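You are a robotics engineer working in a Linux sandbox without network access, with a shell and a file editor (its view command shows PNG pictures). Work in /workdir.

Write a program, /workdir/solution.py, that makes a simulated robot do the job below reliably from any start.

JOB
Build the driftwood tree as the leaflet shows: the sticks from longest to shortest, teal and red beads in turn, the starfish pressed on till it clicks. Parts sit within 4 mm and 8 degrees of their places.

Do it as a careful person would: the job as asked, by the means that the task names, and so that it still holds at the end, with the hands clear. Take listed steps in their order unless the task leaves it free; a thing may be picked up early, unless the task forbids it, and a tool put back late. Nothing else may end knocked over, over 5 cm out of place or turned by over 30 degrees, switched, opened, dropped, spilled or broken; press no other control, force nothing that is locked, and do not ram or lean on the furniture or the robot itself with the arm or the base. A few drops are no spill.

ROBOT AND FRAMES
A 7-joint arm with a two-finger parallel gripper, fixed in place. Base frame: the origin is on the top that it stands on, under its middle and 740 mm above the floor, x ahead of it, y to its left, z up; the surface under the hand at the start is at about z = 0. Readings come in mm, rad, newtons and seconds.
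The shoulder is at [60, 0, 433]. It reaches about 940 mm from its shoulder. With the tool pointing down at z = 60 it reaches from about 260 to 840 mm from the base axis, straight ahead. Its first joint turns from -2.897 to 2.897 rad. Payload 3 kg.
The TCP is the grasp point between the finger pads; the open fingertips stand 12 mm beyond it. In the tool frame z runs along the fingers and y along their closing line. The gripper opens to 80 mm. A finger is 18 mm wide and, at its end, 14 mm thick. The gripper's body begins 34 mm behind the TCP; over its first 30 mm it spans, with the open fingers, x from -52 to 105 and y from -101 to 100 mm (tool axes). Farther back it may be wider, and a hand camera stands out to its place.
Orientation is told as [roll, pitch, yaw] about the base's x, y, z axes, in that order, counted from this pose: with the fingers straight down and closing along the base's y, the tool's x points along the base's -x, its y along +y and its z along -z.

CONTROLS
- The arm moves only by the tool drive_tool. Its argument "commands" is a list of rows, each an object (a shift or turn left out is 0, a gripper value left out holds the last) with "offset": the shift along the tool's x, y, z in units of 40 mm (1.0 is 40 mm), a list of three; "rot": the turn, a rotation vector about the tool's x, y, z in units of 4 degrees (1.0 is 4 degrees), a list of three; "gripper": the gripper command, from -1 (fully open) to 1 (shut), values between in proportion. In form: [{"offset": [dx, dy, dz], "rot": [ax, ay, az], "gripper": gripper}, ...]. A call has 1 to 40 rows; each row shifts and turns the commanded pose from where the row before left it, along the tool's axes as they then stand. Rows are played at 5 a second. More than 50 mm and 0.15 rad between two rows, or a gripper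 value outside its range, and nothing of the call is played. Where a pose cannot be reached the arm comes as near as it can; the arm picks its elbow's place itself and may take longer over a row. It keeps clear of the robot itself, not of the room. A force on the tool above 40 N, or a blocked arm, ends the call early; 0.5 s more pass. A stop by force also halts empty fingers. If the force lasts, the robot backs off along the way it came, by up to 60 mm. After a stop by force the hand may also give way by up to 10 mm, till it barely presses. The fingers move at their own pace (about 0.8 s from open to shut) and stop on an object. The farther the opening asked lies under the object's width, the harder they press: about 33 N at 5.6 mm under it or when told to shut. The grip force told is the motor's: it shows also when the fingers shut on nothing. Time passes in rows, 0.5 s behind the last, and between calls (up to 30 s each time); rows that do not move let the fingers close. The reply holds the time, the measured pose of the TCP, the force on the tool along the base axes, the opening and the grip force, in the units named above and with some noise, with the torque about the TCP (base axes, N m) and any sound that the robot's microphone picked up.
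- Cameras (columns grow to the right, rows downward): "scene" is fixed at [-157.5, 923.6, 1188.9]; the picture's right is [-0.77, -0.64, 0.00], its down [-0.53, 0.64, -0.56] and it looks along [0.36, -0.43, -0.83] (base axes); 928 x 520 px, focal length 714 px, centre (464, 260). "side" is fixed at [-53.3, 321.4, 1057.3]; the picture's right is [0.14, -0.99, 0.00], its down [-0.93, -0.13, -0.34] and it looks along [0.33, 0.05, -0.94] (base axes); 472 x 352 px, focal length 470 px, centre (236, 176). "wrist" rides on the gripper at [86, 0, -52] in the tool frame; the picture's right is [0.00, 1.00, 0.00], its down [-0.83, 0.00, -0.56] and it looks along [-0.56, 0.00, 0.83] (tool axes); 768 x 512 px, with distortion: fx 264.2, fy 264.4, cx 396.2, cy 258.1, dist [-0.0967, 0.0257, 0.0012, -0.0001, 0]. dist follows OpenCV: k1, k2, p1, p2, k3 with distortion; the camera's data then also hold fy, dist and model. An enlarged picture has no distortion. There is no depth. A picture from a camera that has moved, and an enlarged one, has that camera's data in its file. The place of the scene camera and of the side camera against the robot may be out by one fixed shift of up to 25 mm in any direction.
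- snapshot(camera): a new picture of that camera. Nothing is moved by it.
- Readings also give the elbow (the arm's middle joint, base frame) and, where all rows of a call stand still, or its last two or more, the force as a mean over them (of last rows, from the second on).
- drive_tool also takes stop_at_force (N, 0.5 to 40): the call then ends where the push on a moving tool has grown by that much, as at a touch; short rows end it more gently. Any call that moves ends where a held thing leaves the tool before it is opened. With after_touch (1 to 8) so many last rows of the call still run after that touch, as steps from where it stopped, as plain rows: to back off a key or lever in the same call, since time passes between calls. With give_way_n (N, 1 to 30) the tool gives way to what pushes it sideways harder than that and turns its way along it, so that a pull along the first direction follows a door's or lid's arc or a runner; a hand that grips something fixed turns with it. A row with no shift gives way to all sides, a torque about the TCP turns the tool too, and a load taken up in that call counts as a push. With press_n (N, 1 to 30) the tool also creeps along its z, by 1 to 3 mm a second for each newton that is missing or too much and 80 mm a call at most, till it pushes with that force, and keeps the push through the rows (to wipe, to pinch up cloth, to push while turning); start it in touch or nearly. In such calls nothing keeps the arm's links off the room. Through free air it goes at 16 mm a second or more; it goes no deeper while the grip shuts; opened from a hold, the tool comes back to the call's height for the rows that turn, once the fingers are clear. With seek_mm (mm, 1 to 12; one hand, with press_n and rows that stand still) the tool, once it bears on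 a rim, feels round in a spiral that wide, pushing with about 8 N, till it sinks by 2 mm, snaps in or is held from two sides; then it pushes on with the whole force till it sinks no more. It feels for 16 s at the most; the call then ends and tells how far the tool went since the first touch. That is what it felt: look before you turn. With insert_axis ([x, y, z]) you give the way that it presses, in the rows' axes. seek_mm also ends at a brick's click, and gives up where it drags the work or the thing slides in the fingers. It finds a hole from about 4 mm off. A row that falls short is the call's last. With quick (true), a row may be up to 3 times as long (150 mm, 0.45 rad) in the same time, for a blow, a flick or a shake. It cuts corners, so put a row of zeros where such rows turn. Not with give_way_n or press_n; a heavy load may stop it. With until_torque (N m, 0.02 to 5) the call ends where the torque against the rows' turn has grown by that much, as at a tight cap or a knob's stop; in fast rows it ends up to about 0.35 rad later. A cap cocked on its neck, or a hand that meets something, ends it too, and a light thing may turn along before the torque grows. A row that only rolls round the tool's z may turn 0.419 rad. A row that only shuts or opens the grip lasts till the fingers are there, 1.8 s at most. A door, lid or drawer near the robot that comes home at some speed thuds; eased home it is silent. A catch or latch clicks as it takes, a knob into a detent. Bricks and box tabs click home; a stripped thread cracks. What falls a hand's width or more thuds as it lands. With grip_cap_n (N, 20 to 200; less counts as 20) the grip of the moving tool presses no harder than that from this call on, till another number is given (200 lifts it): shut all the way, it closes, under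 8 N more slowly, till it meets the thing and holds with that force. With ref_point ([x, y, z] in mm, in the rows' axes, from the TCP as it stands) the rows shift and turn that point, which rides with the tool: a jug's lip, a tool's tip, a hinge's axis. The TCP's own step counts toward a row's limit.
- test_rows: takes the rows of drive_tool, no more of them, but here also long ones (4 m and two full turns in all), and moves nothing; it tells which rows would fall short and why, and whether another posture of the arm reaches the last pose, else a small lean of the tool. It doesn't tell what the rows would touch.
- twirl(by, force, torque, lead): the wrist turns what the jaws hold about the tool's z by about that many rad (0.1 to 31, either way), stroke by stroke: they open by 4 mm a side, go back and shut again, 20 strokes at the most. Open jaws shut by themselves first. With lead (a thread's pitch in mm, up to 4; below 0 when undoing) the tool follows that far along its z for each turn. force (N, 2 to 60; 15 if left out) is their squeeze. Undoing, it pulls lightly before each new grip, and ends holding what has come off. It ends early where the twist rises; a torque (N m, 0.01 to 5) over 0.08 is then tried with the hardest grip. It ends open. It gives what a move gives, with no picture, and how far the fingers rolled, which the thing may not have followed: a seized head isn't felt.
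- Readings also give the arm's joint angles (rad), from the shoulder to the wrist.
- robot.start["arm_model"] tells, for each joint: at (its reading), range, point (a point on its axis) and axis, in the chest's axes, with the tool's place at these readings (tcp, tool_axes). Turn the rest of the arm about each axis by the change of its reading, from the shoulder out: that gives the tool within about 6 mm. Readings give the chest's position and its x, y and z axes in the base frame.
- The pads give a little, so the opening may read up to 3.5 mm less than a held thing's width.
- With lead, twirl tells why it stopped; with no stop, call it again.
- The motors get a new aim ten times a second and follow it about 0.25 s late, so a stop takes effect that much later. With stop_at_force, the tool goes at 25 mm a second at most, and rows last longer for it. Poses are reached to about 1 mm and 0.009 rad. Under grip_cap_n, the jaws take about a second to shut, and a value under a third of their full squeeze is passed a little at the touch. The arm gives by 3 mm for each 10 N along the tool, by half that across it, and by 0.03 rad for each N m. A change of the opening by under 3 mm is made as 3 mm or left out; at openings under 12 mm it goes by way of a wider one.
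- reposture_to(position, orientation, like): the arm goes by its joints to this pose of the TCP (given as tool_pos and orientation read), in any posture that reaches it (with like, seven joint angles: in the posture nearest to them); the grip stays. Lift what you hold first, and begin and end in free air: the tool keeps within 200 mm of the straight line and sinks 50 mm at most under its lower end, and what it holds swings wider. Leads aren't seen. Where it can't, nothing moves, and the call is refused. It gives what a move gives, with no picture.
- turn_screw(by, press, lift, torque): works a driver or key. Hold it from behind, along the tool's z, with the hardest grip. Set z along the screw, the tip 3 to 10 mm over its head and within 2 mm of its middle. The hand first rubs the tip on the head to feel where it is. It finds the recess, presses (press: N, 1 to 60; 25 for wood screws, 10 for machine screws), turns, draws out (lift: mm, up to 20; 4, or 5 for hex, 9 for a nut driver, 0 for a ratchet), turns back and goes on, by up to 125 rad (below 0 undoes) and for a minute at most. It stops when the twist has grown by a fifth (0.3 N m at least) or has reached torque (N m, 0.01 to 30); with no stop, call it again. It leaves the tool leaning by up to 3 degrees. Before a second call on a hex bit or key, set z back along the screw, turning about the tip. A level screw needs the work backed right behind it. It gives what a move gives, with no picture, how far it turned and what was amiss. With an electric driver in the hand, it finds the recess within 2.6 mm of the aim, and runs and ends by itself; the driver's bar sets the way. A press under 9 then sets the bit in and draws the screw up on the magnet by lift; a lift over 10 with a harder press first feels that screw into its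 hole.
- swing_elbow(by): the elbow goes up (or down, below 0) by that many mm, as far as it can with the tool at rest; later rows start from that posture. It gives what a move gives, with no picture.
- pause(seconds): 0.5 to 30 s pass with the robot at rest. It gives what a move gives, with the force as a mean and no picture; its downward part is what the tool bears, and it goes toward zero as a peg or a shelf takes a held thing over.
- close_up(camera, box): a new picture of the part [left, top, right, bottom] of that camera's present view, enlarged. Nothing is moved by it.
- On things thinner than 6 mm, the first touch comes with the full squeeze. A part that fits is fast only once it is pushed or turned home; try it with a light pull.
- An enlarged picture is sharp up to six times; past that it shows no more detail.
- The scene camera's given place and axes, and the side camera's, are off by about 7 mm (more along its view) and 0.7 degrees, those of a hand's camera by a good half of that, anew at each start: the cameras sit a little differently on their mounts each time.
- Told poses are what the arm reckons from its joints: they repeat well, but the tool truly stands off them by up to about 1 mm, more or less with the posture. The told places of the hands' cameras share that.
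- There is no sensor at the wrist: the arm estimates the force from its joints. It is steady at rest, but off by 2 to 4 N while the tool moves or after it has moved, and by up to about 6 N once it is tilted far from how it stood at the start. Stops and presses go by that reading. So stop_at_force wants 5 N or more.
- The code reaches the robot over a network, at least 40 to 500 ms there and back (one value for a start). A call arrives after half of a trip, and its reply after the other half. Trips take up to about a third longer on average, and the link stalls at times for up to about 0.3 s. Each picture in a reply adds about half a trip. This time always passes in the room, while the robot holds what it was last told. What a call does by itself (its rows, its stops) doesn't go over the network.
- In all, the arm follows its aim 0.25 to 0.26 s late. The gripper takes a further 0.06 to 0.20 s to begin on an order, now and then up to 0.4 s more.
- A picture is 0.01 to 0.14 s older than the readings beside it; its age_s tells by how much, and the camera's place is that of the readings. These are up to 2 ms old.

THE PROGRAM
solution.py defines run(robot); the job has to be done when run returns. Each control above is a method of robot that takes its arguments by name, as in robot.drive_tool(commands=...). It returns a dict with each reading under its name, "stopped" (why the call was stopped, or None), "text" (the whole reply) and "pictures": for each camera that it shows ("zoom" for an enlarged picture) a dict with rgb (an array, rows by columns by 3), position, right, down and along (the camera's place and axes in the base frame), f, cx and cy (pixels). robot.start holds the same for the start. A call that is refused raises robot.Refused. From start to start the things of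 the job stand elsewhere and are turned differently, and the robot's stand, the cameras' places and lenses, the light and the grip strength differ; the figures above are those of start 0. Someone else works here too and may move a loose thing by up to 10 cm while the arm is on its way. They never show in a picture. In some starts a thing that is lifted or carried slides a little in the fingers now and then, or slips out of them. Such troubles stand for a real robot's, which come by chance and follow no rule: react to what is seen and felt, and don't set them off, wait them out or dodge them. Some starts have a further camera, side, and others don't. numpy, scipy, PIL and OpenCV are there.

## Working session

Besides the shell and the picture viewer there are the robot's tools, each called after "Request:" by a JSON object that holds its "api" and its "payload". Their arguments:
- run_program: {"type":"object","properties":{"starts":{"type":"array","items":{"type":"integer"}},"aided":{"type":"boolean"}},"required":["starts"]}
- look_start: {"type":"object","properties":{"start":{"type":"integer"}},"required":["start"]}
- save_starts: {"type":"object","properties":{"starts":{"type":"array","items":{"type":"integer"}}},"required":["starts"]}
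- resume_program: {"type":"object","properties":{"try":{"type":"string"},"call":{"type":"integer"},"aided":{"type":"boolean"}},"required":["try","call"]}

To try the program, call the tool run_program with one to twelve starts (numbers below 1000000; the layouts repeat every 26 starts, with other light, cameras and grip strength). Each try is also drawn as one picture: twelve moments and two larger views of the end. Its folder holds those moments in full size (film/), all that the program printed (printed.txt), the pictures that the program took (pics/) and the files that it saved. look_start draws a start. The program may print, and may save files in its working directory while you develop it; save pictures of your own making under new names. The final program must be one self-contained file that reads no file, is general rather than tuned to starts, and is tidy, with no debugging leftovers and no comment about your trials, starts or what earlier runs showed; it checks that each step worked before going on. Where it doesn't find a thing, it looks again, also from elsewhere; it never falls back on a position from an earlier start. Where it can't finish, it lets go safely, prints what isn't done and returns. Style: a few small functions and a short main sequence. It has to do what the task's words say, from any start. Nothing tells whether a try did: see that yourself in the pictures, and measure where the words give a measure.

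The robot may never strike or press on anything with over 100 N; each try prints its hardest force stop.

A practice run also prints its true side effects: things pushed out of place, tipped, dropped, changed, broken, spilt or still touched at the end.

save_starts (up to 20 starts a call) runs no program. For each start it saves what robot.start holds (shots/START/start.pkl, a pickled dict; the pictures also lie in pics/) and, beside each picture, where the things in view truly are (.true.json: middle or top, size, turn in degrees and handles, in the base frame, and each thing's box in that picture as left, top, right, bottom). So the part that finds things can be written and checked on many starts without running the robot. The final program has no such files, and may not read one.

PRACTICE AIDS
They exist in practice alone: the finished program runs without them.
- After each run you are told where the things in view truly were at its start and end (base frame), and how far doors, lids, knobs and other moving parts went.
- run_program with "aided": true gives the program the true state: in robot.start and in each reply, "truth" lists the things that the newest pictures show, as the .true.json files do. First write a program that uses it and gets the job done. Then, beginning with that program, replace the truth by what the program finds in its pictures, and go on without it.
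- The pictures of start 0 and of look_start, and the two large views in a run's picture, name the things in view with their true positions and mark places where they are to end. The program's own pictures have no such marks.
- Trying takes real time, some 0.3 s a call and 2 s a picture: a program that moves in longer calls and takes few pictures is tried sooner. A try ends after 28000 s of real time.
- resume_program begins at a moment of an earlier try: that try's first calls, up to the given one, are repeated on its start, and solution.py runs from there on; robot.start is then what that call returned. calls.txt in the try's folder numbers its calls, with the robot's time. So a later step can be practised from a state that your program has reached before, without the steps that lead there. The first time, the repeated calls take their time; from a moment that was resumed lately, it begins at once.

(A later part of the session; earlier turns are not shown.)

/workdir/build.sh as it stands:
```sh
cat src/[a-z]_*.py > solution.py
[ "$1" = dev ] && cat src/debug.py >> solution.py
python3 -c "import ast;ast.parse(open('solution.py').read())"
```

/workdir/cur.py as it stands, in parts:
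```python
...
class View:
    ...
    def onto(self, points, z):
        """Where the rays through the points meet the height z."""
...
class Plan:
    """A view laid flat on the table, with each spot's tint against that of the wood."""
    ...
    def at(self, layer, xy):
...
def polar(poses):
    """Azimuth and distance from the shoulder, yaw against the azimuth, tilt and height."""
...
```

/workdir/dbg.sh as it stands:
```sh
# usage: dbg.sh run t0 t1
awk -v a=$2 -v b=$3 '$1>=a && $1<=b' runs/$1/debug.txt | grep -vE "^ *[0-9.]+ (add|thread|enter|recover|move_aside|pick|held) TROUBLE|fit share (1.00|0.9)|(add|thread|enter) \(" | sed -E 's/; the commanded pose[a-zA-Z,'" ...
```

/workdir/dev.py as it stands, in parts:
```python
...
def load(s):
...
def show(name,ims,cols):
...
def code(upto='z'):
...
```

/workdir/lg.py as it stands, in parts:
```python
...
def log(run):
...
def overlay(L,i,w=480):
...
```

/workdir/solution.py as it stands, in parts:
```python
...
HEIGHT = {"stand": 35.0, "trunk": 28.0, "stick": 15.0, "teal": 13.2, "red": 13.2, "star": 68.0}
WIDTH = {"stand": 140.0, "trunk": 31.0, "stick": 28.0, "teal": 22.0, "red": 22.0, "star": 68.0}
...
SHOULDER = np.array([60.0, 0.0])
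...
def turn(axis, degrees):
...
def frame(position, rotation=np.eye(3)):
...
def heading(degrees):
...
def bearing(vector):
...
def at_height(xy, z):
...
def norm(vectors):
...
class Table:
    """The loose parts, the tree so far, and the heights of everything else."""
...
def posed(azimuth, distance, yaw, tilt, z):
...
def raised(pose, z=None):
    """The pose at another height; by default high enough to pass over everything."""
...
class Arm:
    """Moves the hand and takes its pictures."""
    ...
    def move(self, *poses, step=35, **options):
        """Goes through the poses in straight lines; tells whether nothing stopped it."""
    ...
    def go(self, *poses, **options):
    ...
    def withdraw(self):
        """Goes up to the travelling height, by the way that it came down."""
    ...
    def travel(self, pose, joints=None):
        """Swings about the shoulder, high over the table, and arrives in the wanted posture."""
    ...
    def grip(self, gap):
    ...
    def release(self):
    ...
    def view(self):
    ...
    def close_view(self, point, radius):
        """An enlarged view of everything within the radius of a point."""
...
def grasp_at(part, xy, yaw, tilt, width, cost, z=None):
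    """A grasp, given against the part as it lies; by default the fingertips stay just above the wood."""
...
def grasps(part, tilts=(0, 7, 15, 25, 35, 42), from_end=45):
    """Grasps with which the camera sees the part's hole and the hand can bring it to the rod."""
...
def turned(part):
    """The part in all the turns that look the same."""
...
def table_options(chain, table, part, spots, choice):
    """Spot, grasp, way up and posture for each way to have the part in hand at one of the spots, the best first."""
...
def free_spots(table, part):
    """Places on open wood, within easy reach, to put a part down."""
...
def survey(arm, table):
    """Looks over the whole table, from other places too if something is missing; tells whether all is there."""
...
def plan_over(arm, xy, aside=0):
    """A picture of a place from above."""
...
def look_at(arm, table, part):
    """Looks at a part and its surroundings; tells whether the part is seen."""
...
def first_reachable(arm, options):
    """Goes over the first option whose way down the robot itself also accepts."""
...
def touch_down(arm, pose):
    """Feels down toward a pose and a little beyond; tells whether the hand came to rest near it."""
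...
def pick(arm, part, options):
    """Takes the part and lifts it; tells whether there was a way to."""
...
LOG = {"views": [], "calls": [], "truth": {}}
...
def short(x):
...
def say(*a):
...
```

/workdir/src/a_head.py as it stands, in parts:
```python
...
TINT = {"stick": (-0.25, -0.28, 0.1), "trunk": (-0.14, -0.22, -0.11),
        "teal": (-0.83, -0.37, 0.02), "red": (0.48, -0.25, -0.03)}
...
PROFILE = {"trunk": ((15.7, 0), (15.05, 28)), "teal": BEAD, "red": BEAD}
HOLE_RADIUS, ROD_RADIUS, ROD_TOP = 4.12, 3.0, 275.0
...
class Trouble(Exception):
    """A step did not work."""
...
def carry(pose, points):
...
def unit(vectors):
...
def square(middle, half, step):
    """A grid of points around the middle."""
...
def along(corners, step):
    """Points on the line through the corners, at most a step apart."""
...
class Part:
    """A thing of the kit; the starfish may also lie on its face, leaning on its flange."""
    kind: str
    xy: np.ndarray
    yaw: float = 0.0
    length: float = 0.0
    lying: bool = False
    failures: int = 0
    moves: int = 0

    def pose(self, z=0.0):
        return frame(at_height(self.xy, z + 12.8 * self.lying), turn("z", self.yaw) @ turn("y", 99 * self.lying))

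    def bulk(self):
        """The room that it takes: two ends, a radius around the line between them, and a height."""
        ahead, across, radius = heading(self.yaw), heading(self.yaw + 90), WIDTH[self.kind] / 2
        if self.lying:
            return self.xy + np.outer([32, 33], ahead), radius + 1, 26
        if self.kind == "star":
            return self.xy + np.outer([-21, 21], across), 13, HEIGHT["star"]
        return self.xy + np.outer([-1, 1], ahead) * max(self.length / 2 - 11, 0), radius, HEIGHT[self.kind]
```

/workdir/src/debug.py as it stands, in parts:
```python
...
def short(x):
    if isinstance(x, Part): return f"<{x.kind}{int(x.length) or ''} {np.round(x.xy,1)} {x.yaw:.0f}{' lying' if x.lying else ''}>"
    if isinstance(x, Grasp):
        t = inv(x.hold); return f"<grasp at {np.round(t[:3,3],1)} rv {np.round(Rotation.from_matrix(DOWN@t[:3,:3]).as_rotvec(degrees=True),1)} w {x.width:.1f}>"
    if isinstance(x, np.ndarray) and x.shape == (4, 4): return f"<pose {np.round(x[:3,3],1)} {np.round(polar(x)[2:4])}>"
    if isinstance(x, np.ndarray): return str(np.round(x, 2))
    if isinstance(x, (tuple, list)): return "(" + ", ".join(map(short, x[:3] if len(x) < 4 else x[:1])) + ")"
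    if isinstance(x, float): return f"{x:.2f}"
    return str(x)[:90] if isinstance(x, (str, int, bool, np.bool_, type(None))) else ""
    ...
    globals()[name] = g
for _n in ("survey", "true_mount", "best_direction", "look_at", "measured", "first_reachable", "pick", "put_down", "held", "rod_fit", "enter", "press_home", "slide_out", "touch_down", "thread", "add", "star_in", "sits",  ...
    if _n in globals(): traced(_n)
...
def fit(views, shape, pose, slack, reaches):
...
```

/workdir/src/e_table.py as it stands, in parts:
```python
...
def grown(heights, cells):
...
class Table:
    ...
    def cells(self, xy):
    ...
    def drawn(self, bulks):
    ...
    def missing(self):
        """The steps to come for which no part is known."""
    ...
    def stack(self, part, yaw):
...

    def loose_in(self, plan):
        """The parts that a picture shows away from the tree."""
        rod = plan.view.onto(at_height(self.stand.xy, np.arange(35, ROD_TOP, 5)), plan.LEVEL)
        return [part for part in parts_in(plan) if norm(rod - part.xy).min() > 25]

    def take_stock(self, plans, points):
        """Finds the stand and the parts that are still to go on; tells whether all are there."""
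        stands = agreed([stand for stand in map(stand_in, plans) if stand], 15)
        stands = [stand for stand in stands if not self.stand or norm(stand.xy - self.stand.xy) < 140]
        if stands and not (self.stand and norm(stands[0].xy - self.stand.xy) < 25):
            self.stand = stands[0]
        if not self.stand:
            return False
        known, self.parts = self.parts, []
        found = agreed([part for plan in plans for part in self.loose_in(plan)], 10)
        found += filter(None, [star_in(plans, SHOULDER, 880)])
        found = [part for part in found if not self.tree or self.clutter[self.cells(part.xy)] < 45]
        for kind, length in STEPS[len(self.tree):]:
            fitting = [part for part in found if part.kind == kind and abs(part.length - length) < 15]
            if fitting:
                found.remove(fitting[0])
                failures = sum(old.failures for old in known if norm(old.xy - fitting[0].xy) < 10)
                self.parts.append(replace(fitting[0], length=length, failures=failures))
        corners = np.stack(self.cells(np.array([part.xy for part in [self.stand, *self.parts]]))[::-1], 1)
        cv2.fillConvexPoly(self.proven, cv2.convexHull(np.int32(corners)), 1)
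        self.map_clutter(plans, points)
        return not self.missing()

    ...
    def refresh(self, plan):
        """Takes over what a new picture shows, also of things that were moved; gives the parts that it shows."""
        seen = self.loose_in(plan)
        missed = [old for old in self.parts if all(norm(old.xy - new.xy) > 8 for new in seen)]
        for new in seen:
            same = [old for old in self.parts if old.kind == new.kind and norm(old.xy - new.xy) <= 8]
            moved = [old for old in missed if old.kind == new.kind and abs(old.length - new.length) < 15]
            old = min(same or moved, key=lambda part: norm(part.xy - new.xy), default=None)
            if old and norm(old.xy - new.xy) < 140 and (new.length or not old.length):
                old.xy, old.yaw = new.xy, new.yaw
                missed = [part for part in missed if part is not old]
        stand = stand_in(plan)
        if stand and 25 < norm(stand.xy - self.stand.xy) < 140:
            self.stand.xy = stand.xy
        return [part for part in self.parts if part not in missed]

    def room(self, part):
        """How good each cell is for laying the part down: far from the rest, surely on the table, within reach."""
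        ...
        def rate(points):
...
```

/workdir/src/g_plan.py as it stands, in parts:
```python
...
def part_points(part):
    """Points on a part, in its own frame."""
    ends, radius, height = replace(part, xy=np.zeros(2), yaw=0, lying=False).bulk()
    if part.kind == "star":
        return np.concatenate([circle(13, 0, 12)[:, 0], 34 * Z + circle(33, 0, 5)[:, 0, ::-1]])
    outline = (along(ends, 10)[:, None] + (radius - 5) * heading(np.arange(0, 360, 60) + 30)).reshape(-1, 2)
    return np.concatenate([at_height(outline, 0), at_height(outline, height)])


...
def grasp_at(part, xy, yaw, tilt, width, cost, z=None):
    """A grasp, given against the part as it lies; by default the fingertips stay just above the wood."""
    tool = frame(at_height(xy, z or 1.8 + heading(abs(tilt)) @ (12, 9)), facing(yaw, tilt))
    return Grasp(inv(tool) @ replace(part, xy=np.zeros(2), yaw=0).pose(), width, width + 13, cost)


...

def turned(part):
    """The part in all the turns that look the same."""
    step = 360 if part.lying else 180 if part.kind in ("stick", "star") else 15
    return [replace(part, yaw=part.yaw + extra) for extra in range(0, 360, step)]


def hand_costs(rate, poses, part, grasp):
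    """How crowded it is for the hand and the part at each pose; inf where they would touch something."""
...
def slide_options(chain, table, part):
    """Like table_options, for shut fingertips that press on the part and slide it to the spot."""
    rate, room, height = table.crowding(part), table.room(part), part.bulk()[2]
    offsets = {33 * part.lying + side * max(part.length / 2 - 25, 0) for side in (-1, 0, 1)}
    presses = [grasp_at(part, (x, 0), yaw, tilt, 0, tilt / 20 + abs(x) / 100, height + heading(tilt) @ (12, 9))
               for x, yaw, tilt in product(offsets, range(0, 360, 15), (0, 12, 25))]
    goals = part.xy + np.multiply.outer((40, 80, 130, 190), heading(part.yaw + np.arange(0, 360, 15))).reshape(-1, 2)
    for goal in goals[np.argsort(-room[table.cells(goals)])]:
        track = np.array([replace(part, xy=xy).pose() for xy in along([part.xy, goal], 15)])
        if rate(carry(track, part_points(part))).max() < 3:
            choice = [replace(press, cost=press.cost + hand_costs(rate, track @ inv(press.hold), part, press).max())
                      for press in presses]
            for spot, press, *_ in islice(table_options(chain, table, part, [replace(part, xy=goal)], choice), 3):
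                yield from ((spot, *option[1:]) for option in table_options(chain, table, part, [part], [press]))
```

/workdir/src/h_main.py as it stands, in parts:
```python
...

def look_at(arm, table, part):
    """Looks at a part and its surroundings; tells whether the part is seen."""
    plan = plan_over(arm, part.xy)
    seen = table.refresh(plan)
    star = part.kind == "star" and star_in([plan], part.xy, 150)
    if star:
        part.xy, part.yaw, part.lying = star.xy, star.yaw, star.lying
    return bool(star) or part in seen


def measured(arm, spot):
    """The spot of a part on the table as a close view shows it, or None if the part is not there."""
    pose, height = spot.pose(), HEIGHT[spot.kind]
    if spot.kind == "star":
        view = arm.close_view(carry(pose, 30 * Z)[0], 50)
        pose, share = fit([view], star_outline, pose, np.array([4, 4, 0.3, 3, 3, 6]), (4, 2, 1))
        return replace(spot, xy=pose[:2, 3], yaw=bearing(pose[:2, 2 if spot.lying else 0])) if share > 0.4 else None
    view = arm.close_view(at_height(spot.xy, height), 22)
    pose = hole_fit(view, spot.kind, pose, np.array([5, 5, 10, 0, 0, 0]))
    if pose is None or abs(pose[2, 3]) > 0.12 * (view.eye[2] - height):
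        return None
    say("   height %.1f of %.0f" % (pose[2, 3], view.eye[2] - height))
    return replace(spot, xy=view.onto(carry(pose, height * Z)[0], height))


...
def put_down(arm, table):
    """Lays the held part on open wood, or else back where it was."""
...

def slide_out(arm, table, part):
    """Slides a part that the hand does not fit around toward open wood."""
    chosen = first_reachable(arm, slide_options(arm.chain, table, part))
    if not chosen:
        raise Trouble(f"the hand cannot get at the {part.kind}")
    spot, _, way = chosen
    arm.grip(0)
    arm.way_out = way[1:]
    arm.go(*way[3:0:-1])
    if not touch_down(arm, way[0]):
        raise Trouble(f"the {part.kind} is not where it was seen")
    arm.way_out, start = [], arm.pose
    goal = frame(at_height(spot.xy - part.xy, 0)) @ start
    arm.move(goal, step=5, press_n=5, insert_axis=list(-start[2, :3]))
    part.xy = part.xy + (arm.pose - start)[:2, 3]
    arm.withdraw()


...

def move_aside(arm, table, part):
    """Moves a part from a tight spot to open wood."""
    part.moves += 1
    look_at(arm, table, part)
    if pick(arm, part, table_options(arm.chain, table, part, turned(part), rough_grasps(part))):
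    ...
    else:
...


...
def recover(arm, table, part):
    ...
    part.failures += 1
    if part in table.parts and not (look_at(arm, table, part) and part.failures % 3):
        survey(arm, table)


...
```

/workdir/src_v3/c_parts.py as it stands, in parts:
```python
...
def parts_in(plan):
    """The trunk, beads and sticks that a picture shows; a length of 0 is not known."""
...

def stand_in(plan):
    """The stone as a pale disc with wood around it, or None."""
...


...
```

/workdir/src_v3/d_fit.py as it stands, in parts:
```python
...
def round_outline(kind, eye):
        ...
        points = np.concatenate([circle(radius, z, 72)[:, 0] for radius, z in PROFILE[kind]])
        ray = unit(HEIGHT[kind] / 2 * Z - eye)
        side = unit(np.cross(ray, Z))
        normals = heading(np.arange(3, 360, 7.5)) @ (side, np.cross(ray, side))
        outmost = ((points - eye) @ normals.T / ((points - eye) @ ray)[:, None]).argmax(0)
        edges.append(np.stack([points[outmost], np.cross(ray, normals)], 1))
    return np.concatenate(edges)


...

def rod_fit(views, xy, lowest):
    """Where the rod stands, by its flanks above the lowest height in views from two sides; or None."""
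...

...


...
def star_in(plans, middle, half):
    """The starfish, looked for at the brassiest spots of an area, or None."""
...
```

```bash
cd /workdir; cat > src/x_topple.txt <<'E'

def tell(arm, part, what):
    arm.view()
    T = LOG["truth"][len(LOG["views"]) - 1]
    name = {"trunk": "trunk", "teal": "teal", "red": "red b", "stick": "stick"}[part.kind]
    t = min((t for t in T if name in t["name"]), key=lambda t: norm(np.array(t["centre"][:2]) - part.xy))
    say("TELL", what, short(part), "view", len(LOG["views"]) - 1, t["centre"], t["yaw"], t["tilt"])
    LOG.setdefault("tell", []).append((what, vars(part).copy(), len(LOG["views"]) - 1, t))
    part.xy = np.array(t["centre"][:2], float)
    return t

def pushes(part):
    return [replace(grasp_at(part, (0, -HEIGHT[part.kind] / 2 - 4 - 14.5), yaw, tilt, 0, abs(tilt) / 30, z), opening=0)
            for yaw, (tilt, z) in product((0, 180), ((0, WIDTH[part.kind] * 0.4 + 12), (15, WIDTH[part.kind] * 0.4 + 14)))]

def push(arm, table, part):
    ch = first_reachable(arm, table_options(arm.chain, table, part, [part, replace(part, yaw=part.yaw + 180)], pushes(part)))
    if not ch: return say("no push")
    spot, _, way = ch
    arm.grip(0); arm.way_out = way[1:]
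    arm.go(*way[3:0:-1]); arm.go(way[0], stop_at_force=7)
    d = 4 + WIDTH[part.kind] * (0.9 if part.kind == "trunk" else 0.7)
    arm.move(frame(at_height(d * heading(spot.yaw + 90), 0.7 * d)) @ way[0], stop_at_force=7)
    arm.way_out = []; arm.withdraw(); arm.grip(80)

def _run(robot):
    arm, table = Arm(robot), Table()
    survey(arm, table)
    for kind in ("trunk", "teal", "red"):
        try:
            part = min((p for p in table.parts if p.kind == kind), key=lambda p: abs(norm(p.xy) - 520))
            look_at(arm, table, part)
            if not pick(arm, part, table_options(arm.chain, table, part, turned(part), grasps(part, (-30, -25)))): continue
            arm.load = part, grasp_at(part, (0, 0), 0, 52, WIDTH[kind], 0, 19.5)
            spot, _, way = first_reachable(arm, table_options(arm.chain, table, part, free_spots(table, part), [arm.load[1]]))
            arm.go(*way[3:0:-1]); arm.way_out = way[1:]; touch_down(arm, way[0]); arm.release(); arm.withdraw(); arm.grip(80)
            part.xy, part.yaw = spot.xy, spot.yaw + 90
            plan_over(arm, part.xy); t = tell(arm, part, "laid"); arm.close_view(at_height(part.xy, 12), 30)
            plan_over(arm, part.xy, 15); arm.close_view(at_height(part.xy, 12), 30)
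            if t["tilt"] > 30:
                push(arm, table, part); plan_over(arm, part.xy); tell(arm, part, "pushed")
        except Trouble as e:
            say("T", e); arm.withdraw()
    part = [p for p in table.parts if p.length == 138][0]
    for k in range(3):
        look_at(arm, table, part)
        if not pick(arm, part, table_options(arm.chain, table, part, turned(part), grasps(part, (0,))[:1])): break
        xy = free_spots(table, part)[0].xy
        az, d = bearing(xy - SHOULDER), norm(xy - SHOULDER)
        arm.travel(posed(az, d, 0, 0, 365))
        up = arm.pose; r = up @ frame(0 * Z, turn("x", 85))
        arm.go(r); arm.go(raised(r, 125), stop_at_force=10); arm.release(); arm.go(r); arm.go(up); arm.grip(80)
        part.xy = xy
        plan_over(arm, part.xy); t = tell(arm, part, "dropped"); part.yaw = t["yaw"]; arm.close_view(at_height(part.xy, 12), 80)
        if t["tilt"] > 30:
            push(arm, table, part); plan_over(arm, part.xy); tell(arm, part, "pushed"); break
E
sh build.sh dev; cat src/x_topple.txt >> solution.py; python3 -c "import ast;ast.parse(open('solution.py').read())"
```

```text
(no output)
```

Request:
{"api": "run_program", "payload": {"starts": [2,8], "aided": true}}

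```text
start 2: the program ran to its end; ended at 350 s after 166 calls; force stops 0; side effects: none; picture: runs/016_start2/film.png
truly, at the start (base frame, mm): stone tree stand middle [297.0, 302.0, 137.0], turned -89.0 degrees; trunk piece middle [319.0, 161.0, 14.0], turned -121.0 degrees; driftwood stick middle [330.0, 470.0, 8.0], turned 4.0 degrees; teal bead middle [429.0, 245.0, 7.0], turned -120.0 degrees; driftwood stick middle [249.0, 20.0, 8.0], turned 2.0 degrees; red bead middle [124.0, 440.0, 7.0], turned -18.0 degrees; driftwood stick middle [254.0, 672.0, 8.0], turned -22.0 degrees; teal bead middle [449.0, 53.0, 7.0], turned -140.0 degrees; driftwood stick middle [320.0, 405.0, 8.0], turned 2.0 degrees; red bead middle [341.0, 69.0, 7.0], turned -42.0 degrees; driftwood stick middle [393.0, -54.0, 8.0], turned -25.0 degrees; teal bead middle [376.0, 193.0, 7.0], turned 62.0 degrees; driftwood stick middle [324.0, 551.0, 8.0], turned 25.0 degrees; red bead middle [173.0, 282.0, 7.0], turned -73.0 degrees; driftwood stick middle [397.0, -221.0, 8.0], turned -55.0 degrees; teal bead middle [124.0, 312.0, 7.0], turned 133.0 degrees
truly, at the end (base frame, mm): stone tree stand middle [297.0, 302.0, 137.0], turned -89.0 degrees; trunk piece middle [157.0, 536.0, 14.0], turned 169.0 degrees; driftwood stick middle [330.0, 470.0, 8.0], turned 4.0 degrees; teal bead middle [429.0, 245.0, 7.0], turned -120.0 degrees; driftwood stick middle [249.0, 20.0, 8.0], turned 2.0 degrees; red bead middle [101.0, 433.0, 10.0], turned 174.0 degrees; driftwood stick middle [254.0, 672.0, 8.0], turned -22.0 degrees; teal bead middle [453.0, 92.0, 7.0], turned -121.0 degrees; driftwood stick middle [320.0, 405.0, 8.0], turned 2.0 degrees; red bead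 middle [341.0, 69.0, 7.0], turned -42.0 degrees; driftwood stick middle [422.0, 58.0, 14.0], turned 5.0 degrees; teal bead middle [376.0, 193.0, 7.0], turned 62.0 degrees; driftwood stick middle [324.0, 551.0, 8.0], turned 25.0 degrees; red bead middle [173.0, 282.0, 7.0], turned -73.0 degrees; driftwood stick middle [397.0, -221.0, 8.0], turned -55.0 degrees; teal bead middle [124.0, 312.0, 7.0], turned 133.0 degrees
on rod 0 top [] fan errors [] tilt 0

start 8: the program ran to its end; ended at 380 s after 181 calls; force stops 0; side effects: none; picture: runs/016_start8/film.png
truly, at the start (base frame, mm): stone tree stand middle [460.0, 27.0, 137.0], turned -137.0 degrees; trunk piece middle [314.0, -65.0, 14.0], turned 119.0 degrees; driftwood stick middle [568.0, 163.0, 8.0], turned -51.0 degrees; teal bead middle [425.0, 141.0, 7.0], turned -176.0 degrees; driftwood stick middle [331.0, -317.0, 8.0], turned -141.0 degrees; red bead middle [241.0, 8.0, 7.0], turned -8.0 degrees; driftwood stick middle [707.0, 269.0, 8.0], turned 122.0 degrees; teal bead middle [388.0, 210.0, 7.0], turned 155.0 degrees; driftwood stick middle [553.0, 89.0, 8.0], turned -42.0 degrees; red bead middle [299.0, 61.0, 7.0], turned -18.0 degrees; driftwood stick middle [268.0, -264.0, 8.0], turned 29.0 degrees; teal bead middle [236.0, -190.0, 7.0], turned 22.0 degrees; driftwood stick middle [598.0, 243.0, 8.0], turned 133.0 degrees; red bead middle [367.0, 106.0, 7.0], turned 173.0 degrees; driftwood stick middle [53.0, -232.0, 8.0], turned -72.0 degrees; teal bead middle [423.0, -338.0, 7.0], turned 64.0 degrees
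truly, at the end (base frame, mm): stone tree stand middle [460.0, 27.0, 137.0], turned -137.0 degrees; trunk piece middle [375.0, 346.0, 14.0], turned -43.0 degrees; driftwood stick middle [568.0, 163.0, 8.0], turned -51.0 degrees; teal bead middle [425.0, 141.0, 7.0], turned -176.0 degrees; driftwood stick middle [331.0, -317.0, 8.0], turned -141.0 degrees; red bead middle [241.0, 8.0, 7.0], turned -8.0 degrees; driftwood stick middle [707.0, 269.0, 8.0], turned 122.0 degrees; teal bead middle [388.0, 210.0, 7.0], turned 155.0 degrees; driftwood stick middle [553.0, 89.0, 8.0], turned -42.0 degrees; red bead middle [299.0, 61.0, 7.0], turned -18.0 degrees; driftwood stick middle [446.0, -220.0, 8.0], turned -96.0 degrees; teal bead middle [236.0, -190.0, 7.0], turned 22.0 degrees; driftwood stick middle [598.0, 243.0, 8.0], turned 133.0 degrees; red bead middle [299.0, -123.0, 10.0], turned -117.0 degrees; driftwood stick middle [53.0, -232.0, 8.0], turned -72.0 degrees; teal bead middle [335.0, -378.0, 7.0], turned 50.0 degrees
on rod 0 top [] fan errors [] tilt 0
```

```bash
cd /workdir; for s in 2 8; do grep -E "TELL|no push| T |reply|fit share|TROUBLE" runs/016_start$s/debug.txt | cut -c1-170; echo; done
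```

```text
  139.4    fit share 0.74 shift [-3.05  0.73 -0.86] turn [0. 0. 0.]
  139.4    fit share 0.74 shift [ 0.97 -0.36  0.44] turn [0. 0. 0.]
  167.9    reply stopped in row 9: the force on the tool changed by as much as was asked; the commanded pose now lies on the row's line, as far along as the tool got None
  178.4 TELL laid <trunk [156. 520.] 170> view 17 [154.0, 518.0, 14.0] 168.0 90
  199.6 TELL pushed <trunk [154. 518.] 170> view 22 [157.0, 536.0, 14.0] 169.0 90
  222.8    fit share 0.82 shift [ 0.59 -2.38 -0.6 ] turn [0. 0. 0.]
  222.8    fit share 0.87 shift [-0.35  1.35  0.57] turn [0. 0. 0.]
  260.2 TELL laid <red [ 98. 428.] 175> view 27 [100.0, 423.0, 10.0] 175.0 90
  290.8 TELL pushed <red [100. 423.] 175> view 32 [101.0, 433.0, 10.0] 174.0 90
  307.9    fit share 1.00 shift [ 2.47 -1.26 -2.25] turn [0. 0. 0.]
  307.9    fit share 1.00 shift [-0.65 -0.02  0.6 ] turn [0. 0. 0.]
  340.3    reply None thud [387.6, -88.1, 365.0] [-0.7, 0.0, -2.1] 41.3 []
  344.9 TELL dropped <stick138 [386. -88.] 159> view 36 [397.0, -221.0, 8.0] -55.0 0

  136.8    fit share 0.69 shift [-3.77  1.42 -1.22] turn [0. 0. 0.]
  136.8    fit share 0.69 shift [-0.11  0.41  0.19] turn [0. 0. 0.]
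  166.3    reply stopped in row 9: the force on the tool changed by as much as was asked; the commanded pose now lies on the row's line, as far along as the tool got None
  176.7 TELL laid <trunk [366. 330.] 137> view 17 [362.0, 332.0, 14.0] -42.0 90
  199.1 TELL pushed <trunk [362. 332.] 137> view 22 [375.0, 346.0, 14.0] -43.0 90
  216.3    fit share 0.07 shift [ 0.37  0.4  -0.34] turn [0. 0. 0.]
  216.3    fit share 0.08 shift [ 1.03  1.27 -0.54] turn [0. 0. 0.]
  216.3 pick TROUBLE the teal is not where it was seen
  216.3 T the teal is not where it was seen
  238.7    fit share 0.91 shift [ 1.19 -3.74 -1.33] turn [0. 0. 0.]
  238.7    fit share 0.90 shift [ 0.29 -0.1   0.08] turn [0. 0. 0.]
  249.7    reply None None [366.9, 105.9, 286.0] [0.4, -0.3, -1.6] 20.1 ["out of reach, approached as far as the arm can: row 14 (row 14: the arm would meet the robot's b
  276.9 TELL laid <red [ 314. -130.] 63> view 28 [308.0, -128.0, 10.0] -117.0 90
  302.8    reply None None [313.2, -131.3, 157.6] [0.5, 0.0, -0.4] 0.0 ['out of reach, approached as far as the arm can: row 6 (row 6: joint 4 at its end (1 is at the sho
  316.1 TELL pushed <red [ 308. -128.] 63> view 33 [299.0, -123.0, 10.0] -117.0 90
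  332.0    fit share 1.00 shift [ 3.63  1.76 -3.11] turn [0. 0. 0.]
  332.0    fit share 1.00 shift [ 0.88  0.01 -0.18] turn [0. 0. 0.]
  370.3    reply None thud [175.7, -288.2, 364.6] [0.3, -0.5, -0.7] 41.4 []
  374.9 TELL dropped <stick138 [ 176. -288.] -148> view 37 [53.0, -232.0, 8.0] -72.0 0
```

```bash
cd /workdir; cat > t7.py <<'E'
import lg,dev,numpy as np,cv2
C=dev.code(); ims=[]
for run,ids in (('016_start2',(18,20,28,30)),('016_start8',(18,20,29,31))):
    L=lg.log(run)
    for i in ids: ims.append(lg.overlay(L,i,360))
dev.show('a',ims,4)
for run,items in (('016_start2',((17,'trunk',(154,518)),(27,'red',(100,423)),(36,'stick',(422,58)))),('016_start8',((17,'trunk',(362,332)),(28,'red',(308,-128))))):
    L=lg.log(run)
    for i,kind,xy in items:
        p=C.Plan(lg.view(C,L,i)); print(run,kind,np.round(p.view.eye),np.round(np.float32(p.at(p.tint,C.square(np.array(xy),4,4).reshape(-1,2))),2).tolist(),C.TINT[kind])
E
python3 t7.py
```

```text
016_start2 trunk [218. 508. 446.] [[-0.05000000074505806, -0.20000000298023224, -0.09000000357627869], [-0.07999999821186066, -0.14000000059604645, -0.10000000149011612], [-0.09000000357627869, -0.15000000596046448, -0.10000000149011612], [-0.05999999865889549, -0.2199999988079071, -0.07999999821186066], [-0.07999999821186066, -0.18000000715255737, -0.10000000149011612], [-0.07000000029802322, -0.18000000715255737, -0.10000000149011612], [-0.10000000149011612, -0.1599999964237213, -0.10000000149011612], [-0.12999999523162842, -0.17000000178813934, -0.09000000357627869], [-0.10000000149011612, -0.1899999976158142, -0.09000000357627869]] (-0.14, -0.22, -0.11)
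016_start2 red [159. 422. 447.] [[0.3700000047683716, -0.25, -0.029999999329447746], [0.550000011920929, -0.3199999928474426, -0.05000000074505806], [0.25999999046325684, -0.3100000023841858, 0.009999999776482582], [0.6000000238418579, -0.25, -0.07000000029802322], [0.6700000166893005, -0.36000001430511475, -0.05000000074505806], [0.49000000953674316, -0.20999999344348907, -0.05999999865889549], [0.6200000047683716, -0.20000000298023224, -0.07000000029802322], [0.6000000238418579, -0.3199999928474426, -0.019999999552965164], [0.5099999904632568, -0.11999999731779099, -0.07000000029802322]] (0.48, -0.25, -0.03)
016_start2 stick [ 381. -151.  446.] [[-0.20000000298023224, -0.28999999165534973, 0.03999999910593033], [-0.23000000417232513, -0.3100000023841858, 0.15000000596046448], [-0.25999999046325684, -0.3199999928474426, 0.20000000298023224], [-0.20999999344348907, -0.27000001072883606, 0.03999999910593033], [-0.23999999463558197, -0.3199999928474426, 0.1599999964237213], [-0.25, -0.3199999928474426, 0.20000000298023224], [-0.23000000417232513, -0.27000001072883606, 0.03999999910593033], [-0.25, -0.3199999928474426, 0.1599999964237213], [-0.25, -0.3100000023841858, 0.20999999344348907]] (-0.25, -0.28, 0.1)
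016_start8 trunk [406. 292. 442.] [[-0.10000000149011612, -0.15000000596046448, -0.10999999940395355], [-0.10000000149011612, -0.17000000178813934, -0.10999999940395355], [-0.10000000149011612, -0.18000000715255737, -0.10999999940395355], [-0.10999999940395355, -0.1599999964237213, -0.10000000149011612], [-0.07999999821186066, -0.15000000596046448, -0.10999999940395355], [-0.09000000357627869, -0.1899999976158142, -0.10999999940395355], [-0.10000000149011612, -0.20999999344348907, -0.09000000357627869], [-0.12999999523162842, -0.18000000715255737, -0.09000000357627869], [-0.10999999940395355, -0.1599999964237213, -0.10999999940395355]] (-0.14, -0.22, -0.11)
016_start8 red [ 346. -208.  443.] [[0.6600000262260437, -0.23000000417232513, -0.10000000149011612], [0.5699999928474426, -0.3199999928474426, -0.07000000029802322], [0.3799999952316284, -0.25999999046325684, -0.07999999821186066], [0.6100000143051147, -0.28999999165534973, -0.029999999329447746], [0.6399999856948853, -0.3199999928474426, -0.05000000074505806], [0.550000011920929, -0.33000001311302185, -0.05999999865889549], [0.2800000011920929, -0.3400000035762787, 0.10999999940395355], [0.5199999809265137, -0.3199999928474426, 0.029999999329447746], [0.6100000143051147, -0.2800000011920929, -0.05000000074505806]] (0.48, -0.25, -0.03)
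```

View /workdir/view/a.png

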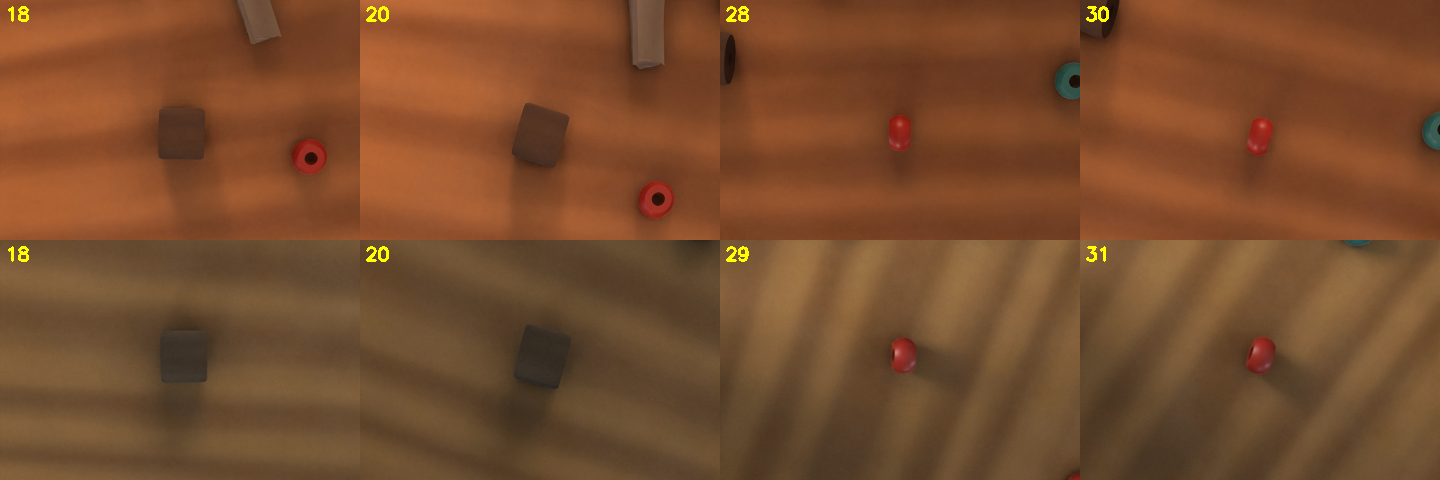

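```bash
cd /workdir; cat > ed.py <<'E'
def sub(f,a,b):
    s=open('src/'+f).read(); assert s.count(a)==1,(f,a,s.count(a)); open('src/'+f,'w').write(s.replace(a,b))
def func(f,name,new):
    import re
    s=open('src/'+f).read(); m=re.search(r'^( *)def %s\('%name,s,re.M); ind=m[1]
    e=re.search(r'\n\n+(?=%s\S|\S)'%ind,s[m.start():]); end=m.start()+e.start() if e else len(s.rstrip('\n'))
    while e and s[m.start()+e.end():].startswith(ind+'    '): raise SystemExit('nested')
    open('src/'+f,'w').write(s[:m.start()]+new.strip('\n')+s[end:])
E
python3 - <<'E'
from ed import *
sub('a_head.py','''    """A thing of the kit; the starfish may also lie on its face, leaning on its flange."""''','''    """A thing of the kit. lying: the starfish is on its face. toppled: another part is on its side."""''')
sub('a_head.py','''    lying: bool = False
''','''    lying: bool = False
    toppled: bool = False
''')
sub('a_head.py','''    def pose(self, z=0.0):
        return frame(at_height(self.xy, z + 12.8 * self.lying), turn("z", self.yaw) @ turn("y", 99 * self.lying))
''','''    def attitude(self):
        """Its pose against the spot of the table that it rests on."""
        if self.toppled:
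            return frame([0, HEIGHT[self.kind] / 2, WIDTH[self.kind] / 2 - 1], turn("x", 90))
        return frame(12.8 * self.lying * Z, turn("y", 99 * self.lying))

    def pose(self):
        return frame(at_height(self.xy, 0), turn("z", self.yaw)) @ self.attitude()
''')
sub('a_head.py','''        return self.xy + np.outer([-1, 1], ahead) * max(self.length / 2 - 11, 0), radius, HEIGHT[self.kind]
''','''        ends = self.xy + np.outer([-1, 1], ahead) * max(self.length / 2 - 11, 0)
        return ends, radius, 2 * radius if self.toppled else HEIGHT[self.kind]
''')
sub('g_plan.py','inv(tool) @ replace(part, xy=np.zeros(2), yaw=0).pose()','inv(tool) @ part.attitude()')
sub('g_plan.py','replace(part, xy=np.zeros(2), yaw=0, lying=False).bulk()','Part(part.kind, np.zeros(2), 0, part.length).bulk()')
sub('g_plan.py','180 if part.kind in ("stick", "star") else 15','15 if part.kind in PROFILE and not part.toppled else 180')
sub('g_plan.py','''def turned(part):''','''def righting_grasps(part):
    """For a toppled stick, poses with one finger beside it; for a round part, steep grasps across its hole."""
    if part.kind == "stick":
        return [grasp_at(part, (0, y), 0, tilt, 67, abs(tilt) / 30, 17 + heading(abs(tilt)) @ (12, 9))
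                for y, tilt in product((-28, 28), (-15, 0, 15, 30))]
    return [grasp_at(part, (0, 0), 90, tilt, WIDTH[part.kind], tilt < 0) for tilt in (-30, -20, 35, 45)]


def turned(part):''')
sub('c_parts.py','''def stand_in(plan):''','''def patches_like(plan, part, free):
    """The part, toppled, at each patch of its colour and size that lies on free spots of the picture."""
    colour, grid = np.array(TINT[part.kind]), plan.grid()
    labels, _ = ndimage.label(ndimage.binary_opening(free & plan.seen & (norm(plan.tint - colour) < norm(colour) / 2)))
    for label, box in enumerate(ndimage.find_objects(labels), 1):
        corners = cv2.boxPoints(cv2.minAreaRect(np.float32(grid[box][labels[box] == label])))
        short, long = sorted(np.diff(corners[:3], axis=0), key=norm)
        if -4 < norm(short) - HEIGHT[part.kind] < 14 and -0.2 < norm(long) / (part.length or WIDTH[part.kind]) - 1 < 0.3:
            yield replace(part, xy=np.float64(corners.mean(0)), yaw=bearing(long), toppled=True)


def stand_in(plan):''')
sub('d_fit.py','''        ray = unit(HEIGHT[kind] / 2 * Z - eye)
        side = unit(np.cross(ray, Z))
        normals = heading(np.arange(3, 360, 7.5)) @ (side, np.cross(ray, side))
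        outmost = ((points - eye) @ normals.T / ((points - eye) @ ray)[:, None]).argmax(0)
        edges.append(np.stack([points[outmost], np.cross(ray, normals)], 1))
''','''        ray = HEIGHT[kind] / 2 * Z - eye
        side = unit(np.cross(ray, Z))
        ways = heading(np.arange(0, 360, 2.5)) @ (side, np.cross(unit(ray), side))
        outmost = ((points - eye) @ ways.T * (ray @ ray) / ((points - eye) @ ray)[:, None]).max(0)
        reach = outmost / np.maximum(ways[::3] @ ways.T, 1e-3)
        edges.append(np.stack([eye + ray + reach.min(1)[:, None] * ways[::3], np.cross(unit(ray), ways[reach.argmin(1)])], 1))
''')
sub('d_fit.py','''def rod_fit(views''','''def outline_fit(view, spot):
    """How well the starfish or a round part fits a view near this spot of the table, and the spot where it does."""
    shape = star_outline if spot.kind == "star" else partial(round_outline, spot.kind)
    pose, share = fit([view], shape, spot.pose(), np.array([4, 4, 0.3, 3, 3, 6]), (4, 2, 1))
    place = pose @ inv(spot.attitude())
    return share, replace(spot, xy=place[:2, 3], yaw=bearing(place[:2, 0]))


def rod_fit(views''')
func('e_table.py','loose_in','''
    def loose(self, plan, parts):
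        """Those of the parts that a picture shows away from the tree."""
        rod = plan.view.onto(at_height(self.stand.xy, np.arange(35, ROD_TOP, 5)), plan.LEVEL)
        return [part for part in parts if norm(rod - part.xy).min() > 25]

    def toppled_in(self, plans, part):
        """The part on its side, where the pictures show something like it that is nothing else; or None."""
        taken = self.drawn([other.bulk() for other in (self.stand, *self.parts) if other is not part])
        free = (grown(taken + self.PLATE, 2) == 0) & (self.clutter < 45)
        found = [patch for plan in plans
                 for patch in self.loose(plan, patches_like(plan, part, free[self.cells(plan.grid())]))]
        return min(found, key=lambda patch: norm(patch.xy - part.xy), default=None)
''')
sub('e_table.py','self.loose_in(plan)], 10)','self.loose(plan, parts_in(plan))], 10)')
sub('e_table.py','seen = self.loose_in(plan)','seen = self.loose(plan, parts_in(plan))')
sub('e_table.py','old.xy, old.yaw = new.xy, new.yaw','old.xy, old.yaw, old.toppled = new.xy, new.yaw, False')
sub('e_table.py','''        corners = np.stack(self.cells(np.array([part.xy''','''        for part in sorted(known, key=lambda part: -part.failures):
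            if part.kind != "star" and (part.kind, part.length) in self.missing():
                self.parts += filter(None, [self.toppled_in(plans, replace(part, failures=1))])
        corners = np.stack(self.cells(np.array([part.xy''')
func('h_main.py','look_at','''
def look_at(arm, table, part):
    """Looks at a part and its surroundings; tells whether the part is seen."""
    plan = plan_over(arm, part.xy)
    if part in table.refresh(plan) and part.kind != "star":
        return True
    seen = star_in([plan], part.xy, 150) if part.kind == "star" else part.failures and table.toppled_in([plan], part)
    if seen and part.kind in PROFILE:
        view = arm.close_view(at_height(seen.xy, 12), 30)
        guesses = [replace(seen, toppled=False), *(replace(seen, yaw=yaw) for yaw in range(0, 180, 15))]
        seen = max((outline_fit(view, guess) for guess in guesses), key=lambda pair: pair[0])[1]
    if seen:
        part.xy, part.yaw, part.lying, part.toppled = seen.xy, seen.yaw, seen.lying, seen.toppled
    return bool(seen)
''')
sub('h_main.py','''    if spot.kind == "star":
        view = arm.close_view(carry(pose, 30 * Z)[0], 50)
        pose, share = fit([view], star_outline, pose, np.array([4, 4, 0.3, 3, 3, 6]), (4, 2, 1))
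        return replace(spot, xy=pose[:2, 3], yaw=bearing(pose[:2, 2 if spot.lying else 0])) if share > 0.4 else None
''','''    if spot.kind == "star" or spot.toppled:
        share, spot = outline_fit(arm.close_view(carry(pose, height / 2.2 * Z)[0], 16 + height / 2), spot)
        return spot if share > 0.25 else None
''')
func('h_main.py','slide_out','''
def reach_for(arm, part, options):
    """Brings the hand to just above the first option that can be reached; gives its spot and its pose."""
    chosen = first_reachable(arm, options)
    if not chosen:
        raise Trouble(f"the hand cannot get at the {part.kind}")
    spot, grasp, way = chosen
    arm.grip(grasp.opening)
    arm.way_out = way[1:]
    arm.go(*way[3:0:-1])
    return spot, way[0]


def slide_out(arm, table, part):
    """Slides a part that the hand does not fit around toward open wood."""
    spot, pose = reach_for(arm, part, slide_options(arm.chain, table, part))
    if not touch_down(arm, pose):
        raise Trouble(f"the {part.kind} is not where it was seen")
    arm.way_out, start = [], arm.pose
    goal = frame(at_height(spot.xy - part.xy, 0)) @ start
    arm.move(goal, step=5, press_n=5, insert_axis=list(-start[2, :3]))
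    part.xy = part.xy + (arm.pose - start)[:2, 3]
    arm.withdraw()


def set_upright(arm, table, part):
    """Gets a toppled part back on its face: a stick by a rising push at its top, a round one by a turn of the hand."""
    options = table_options(arm.chain, table, part, turned(part), righting_grasps(part))
    if part.kind == "stick":
        _, pose = reach_for(arm, part, options)
        arm.go(pose, stop_at_force=7)
        arm.way_out = []
        arm.move(frame(at_height(22 * unit(pose[:2, 3] - part.xy), 12)) @ pose, stop_at_force=7)
    elif pick(arm, part, options):
        tilt, part.toppled = polar(arm.pose)[3], False
        arm.load = part, grasp_at(part, (0, 0), 0, tilt - 65 * np.sign(tilt), arm.gap, 0)
        put_down(arm, table)
    else:
        slide_out(arm, table, part)
''')
sub('g_plan.py','''               for x, yaw, tilt in product(offsets, range(0, 360, 15), (0, 12, 25))]
''','''               for x, yaw, tilt in product(offsets, range(0, 360, 15), (0, 12, 25))]
    presses = [replace(press, opening=0) for press in presses]
''')
sub('g_plan.py','''    for goal in goals[np.argsort(-room[table.cells(goals)])]:
        track = np.array([replace(part, xy=xy).pose() for xy in along([part.xy, goal], 15)])
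        if rate(carry(track, part_points(part))).max() < 3:
            choice = [replace(press, cost=press.cost + hand_costs(rate, track @ inv(press.hold), part, press).max())
                      for press in presses]
            for spot, press, *_ in islice(table_options(chain, table, part, [replace(part, xy=goal)], choice), 3):
                yield from ((spot, *option[1:]) for option in table_options(chain, table, part, [part], [press]))
''','''    tracks = [(goal, np.array([replace(part, xy=xy).pose() for xy in along([part.xy, goal], 15)]))
              for goal in goals[np.argsort(-room[table.cells(goals)])]]
    for goal, track in [pair for pair in tracks if rate(carry(pair[1], part_points(part))).max() < 3][:16]:
        choice = [replace(press, cost=press.cost + hand_costs(rate, track @ inv(press.hold), part, press).max())
                  for press in presses]
        for spot, press, *_ in islice(table_options(chain, table, part, [replace(part, xy=goal)], choice), 3):
            yield from ((spot, *option[1:]) for option in table_options(chain, table, part, [part], [press]))
''')
sub('h_main.py','''def move_aside(arm, table, part):''','''def locate(arm, table, part):
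    """Looks at a part and sets it upright if it has toppled; tells whether it is seen."""
    for _ in range(4):
        seen = look_at(arm, table, part)
        if not part.toppled or not seen:
            return seen
        set_upright(arm, table, part)
    raise Trouble(f"the {part.kind} stays on its side")


def move_aside(arm, table, part):''')
sub('h_main.py','''    part.moves += 1
    look_at(arm, table, part)''','''    part.moves += 1
    locate(arm, table, part)''')
sub('h_main.py','''    look_at(arm, table, part)
    if not pick(arm, part, direct''','''    locate(arm, table, part)
    if not pick(arm, part, direct''')
sub('h_main.py','not (look_at(arm, table, part) and part.failures % 3)','not (locate(arm, table, part) and part.failures % 3)')
sub('debug.py','"move_aside", "recover"','"move_aside", "recover", "set_upright"')
sub('debug.py',"{' lying' if x.lying else ''}","{' lying' if x.lying else ''}{' toppled' if x.toppled else ''}")
E
cat > t7.py <<'E'
import lg,dev,numpy as np,cv2,time
C=dev.code(); ims=[]
def table(L,k=0):
    T=C.Table(); parts,stand,cl=L['tables'][k]; T.parts=[C.Part(**p) for p in parts]; T.stand=C.Part(**stand); T.clutter=np.float32(cl); return T
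for run,items in (('016_start2',((17,'trunk',(154,518),168),(27,'red',(100,423),175),(36,'stick',(422,58),5))),('016_start8',((17,'trunk',(362,332),138),(28,'red',(308,-128),63)))):
    L=lg.log(run)
    for i,kind,xy,yaw in items:
        T=table(L); part=min((p for p in T.parts if p.kind==kind and p.length in (0,138)),key=lambda p:abs(C.norm(p.xy)-520)); part.xy=np.array(xy)+30.
        for j in (i,i+2)[:1+(kind!='stick')]:
            p=C.Plan(lg.view(C,L,j)); t=time.time(); s=T.toppled_in([p],part); print(run,kind,xy,yaw,'->',s and (np.round(s.xy),round(s.yaw)),round(time.time()-t,1))
            if s and kind!='stick':
                v=lg.view(C,L,j+1); t=time.time()
                F=[C.outline_fit(v,g) for g in [C.replace(s,toppled=False)]+[C.replace(s,yaw=y) for y in range(0,180,15)]]
                print('    ',[(round(a,2),round(b.yaw)) for a,b in F],np.round(max(F,key=lambda f:f[0])[1].xy,1),round(time.time()-t,1))
E
python3 t7.py 2>&1 | sed 's/np.float64//g'
```

```text
016_start2 trunk (154, 518) 168 -> (array([153., 519.]), -18) 0.1
Traceback (most recent call last):
  File "/workdir/t7.py", line 13, in <module>
    F=[C.outline_fit(v,g) for g in [C.replace(s,toppled=False)]+[C.replace(s,yaw=y) for y in range(0,180,15)]]
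       ~~~~~~~~~~~~~^^^^^
  File "/workdir/cur.py", line 419, in outline_fit
    pose, share = fit([view], shape, spot.pose(), np.array([4, 4, 0.3, 3, 3, 6]), (4, 2, 1))
                  ~~~^^^^^^^^^^^^^^^^^^^^^^^^^^^^^^^^^^^^^^^^^^^^^^^^^^^^^^^^^^^^^^^^^^^^^^^
  File "/workdir/cur.py", line 396, in fit
    change = least_squares(lambda c: np.r_[misses(c) * weight * 4 / reach, 0.5 * c], change, loss="cauchy").x
             ~~~~~~~~~~~~~^^^^^^^^^^^^^^^^^^^^^^^^^^^^^^^^^^^^^^^^^^^^^^^^^^^^^^^^^^^^^^^^^^^^^^^^^^^^^^^^^
  File "/workdir/cur.py", line 396, in <lambda>
    change = least_squares(lambda c: np.r_[misses(c) * weight * 4 / reach, 0.5 * c], change, loss="cauchy").x
                                           ~~~~~~^^^
  File "/workdir/cur.py", line 389, in misses
    return np.concatenate([((seen_outline(shape, moved(change), view)[0] - places) * across).sum(1)
                             ~~~~~~~~~~~~~~~~~~~~~~~~~~~~~~~~~~~~~~~~~~~~^~~~~~~~
ValueError: operands could not be broadcast together with shapes (96,3) (48,3) 
```

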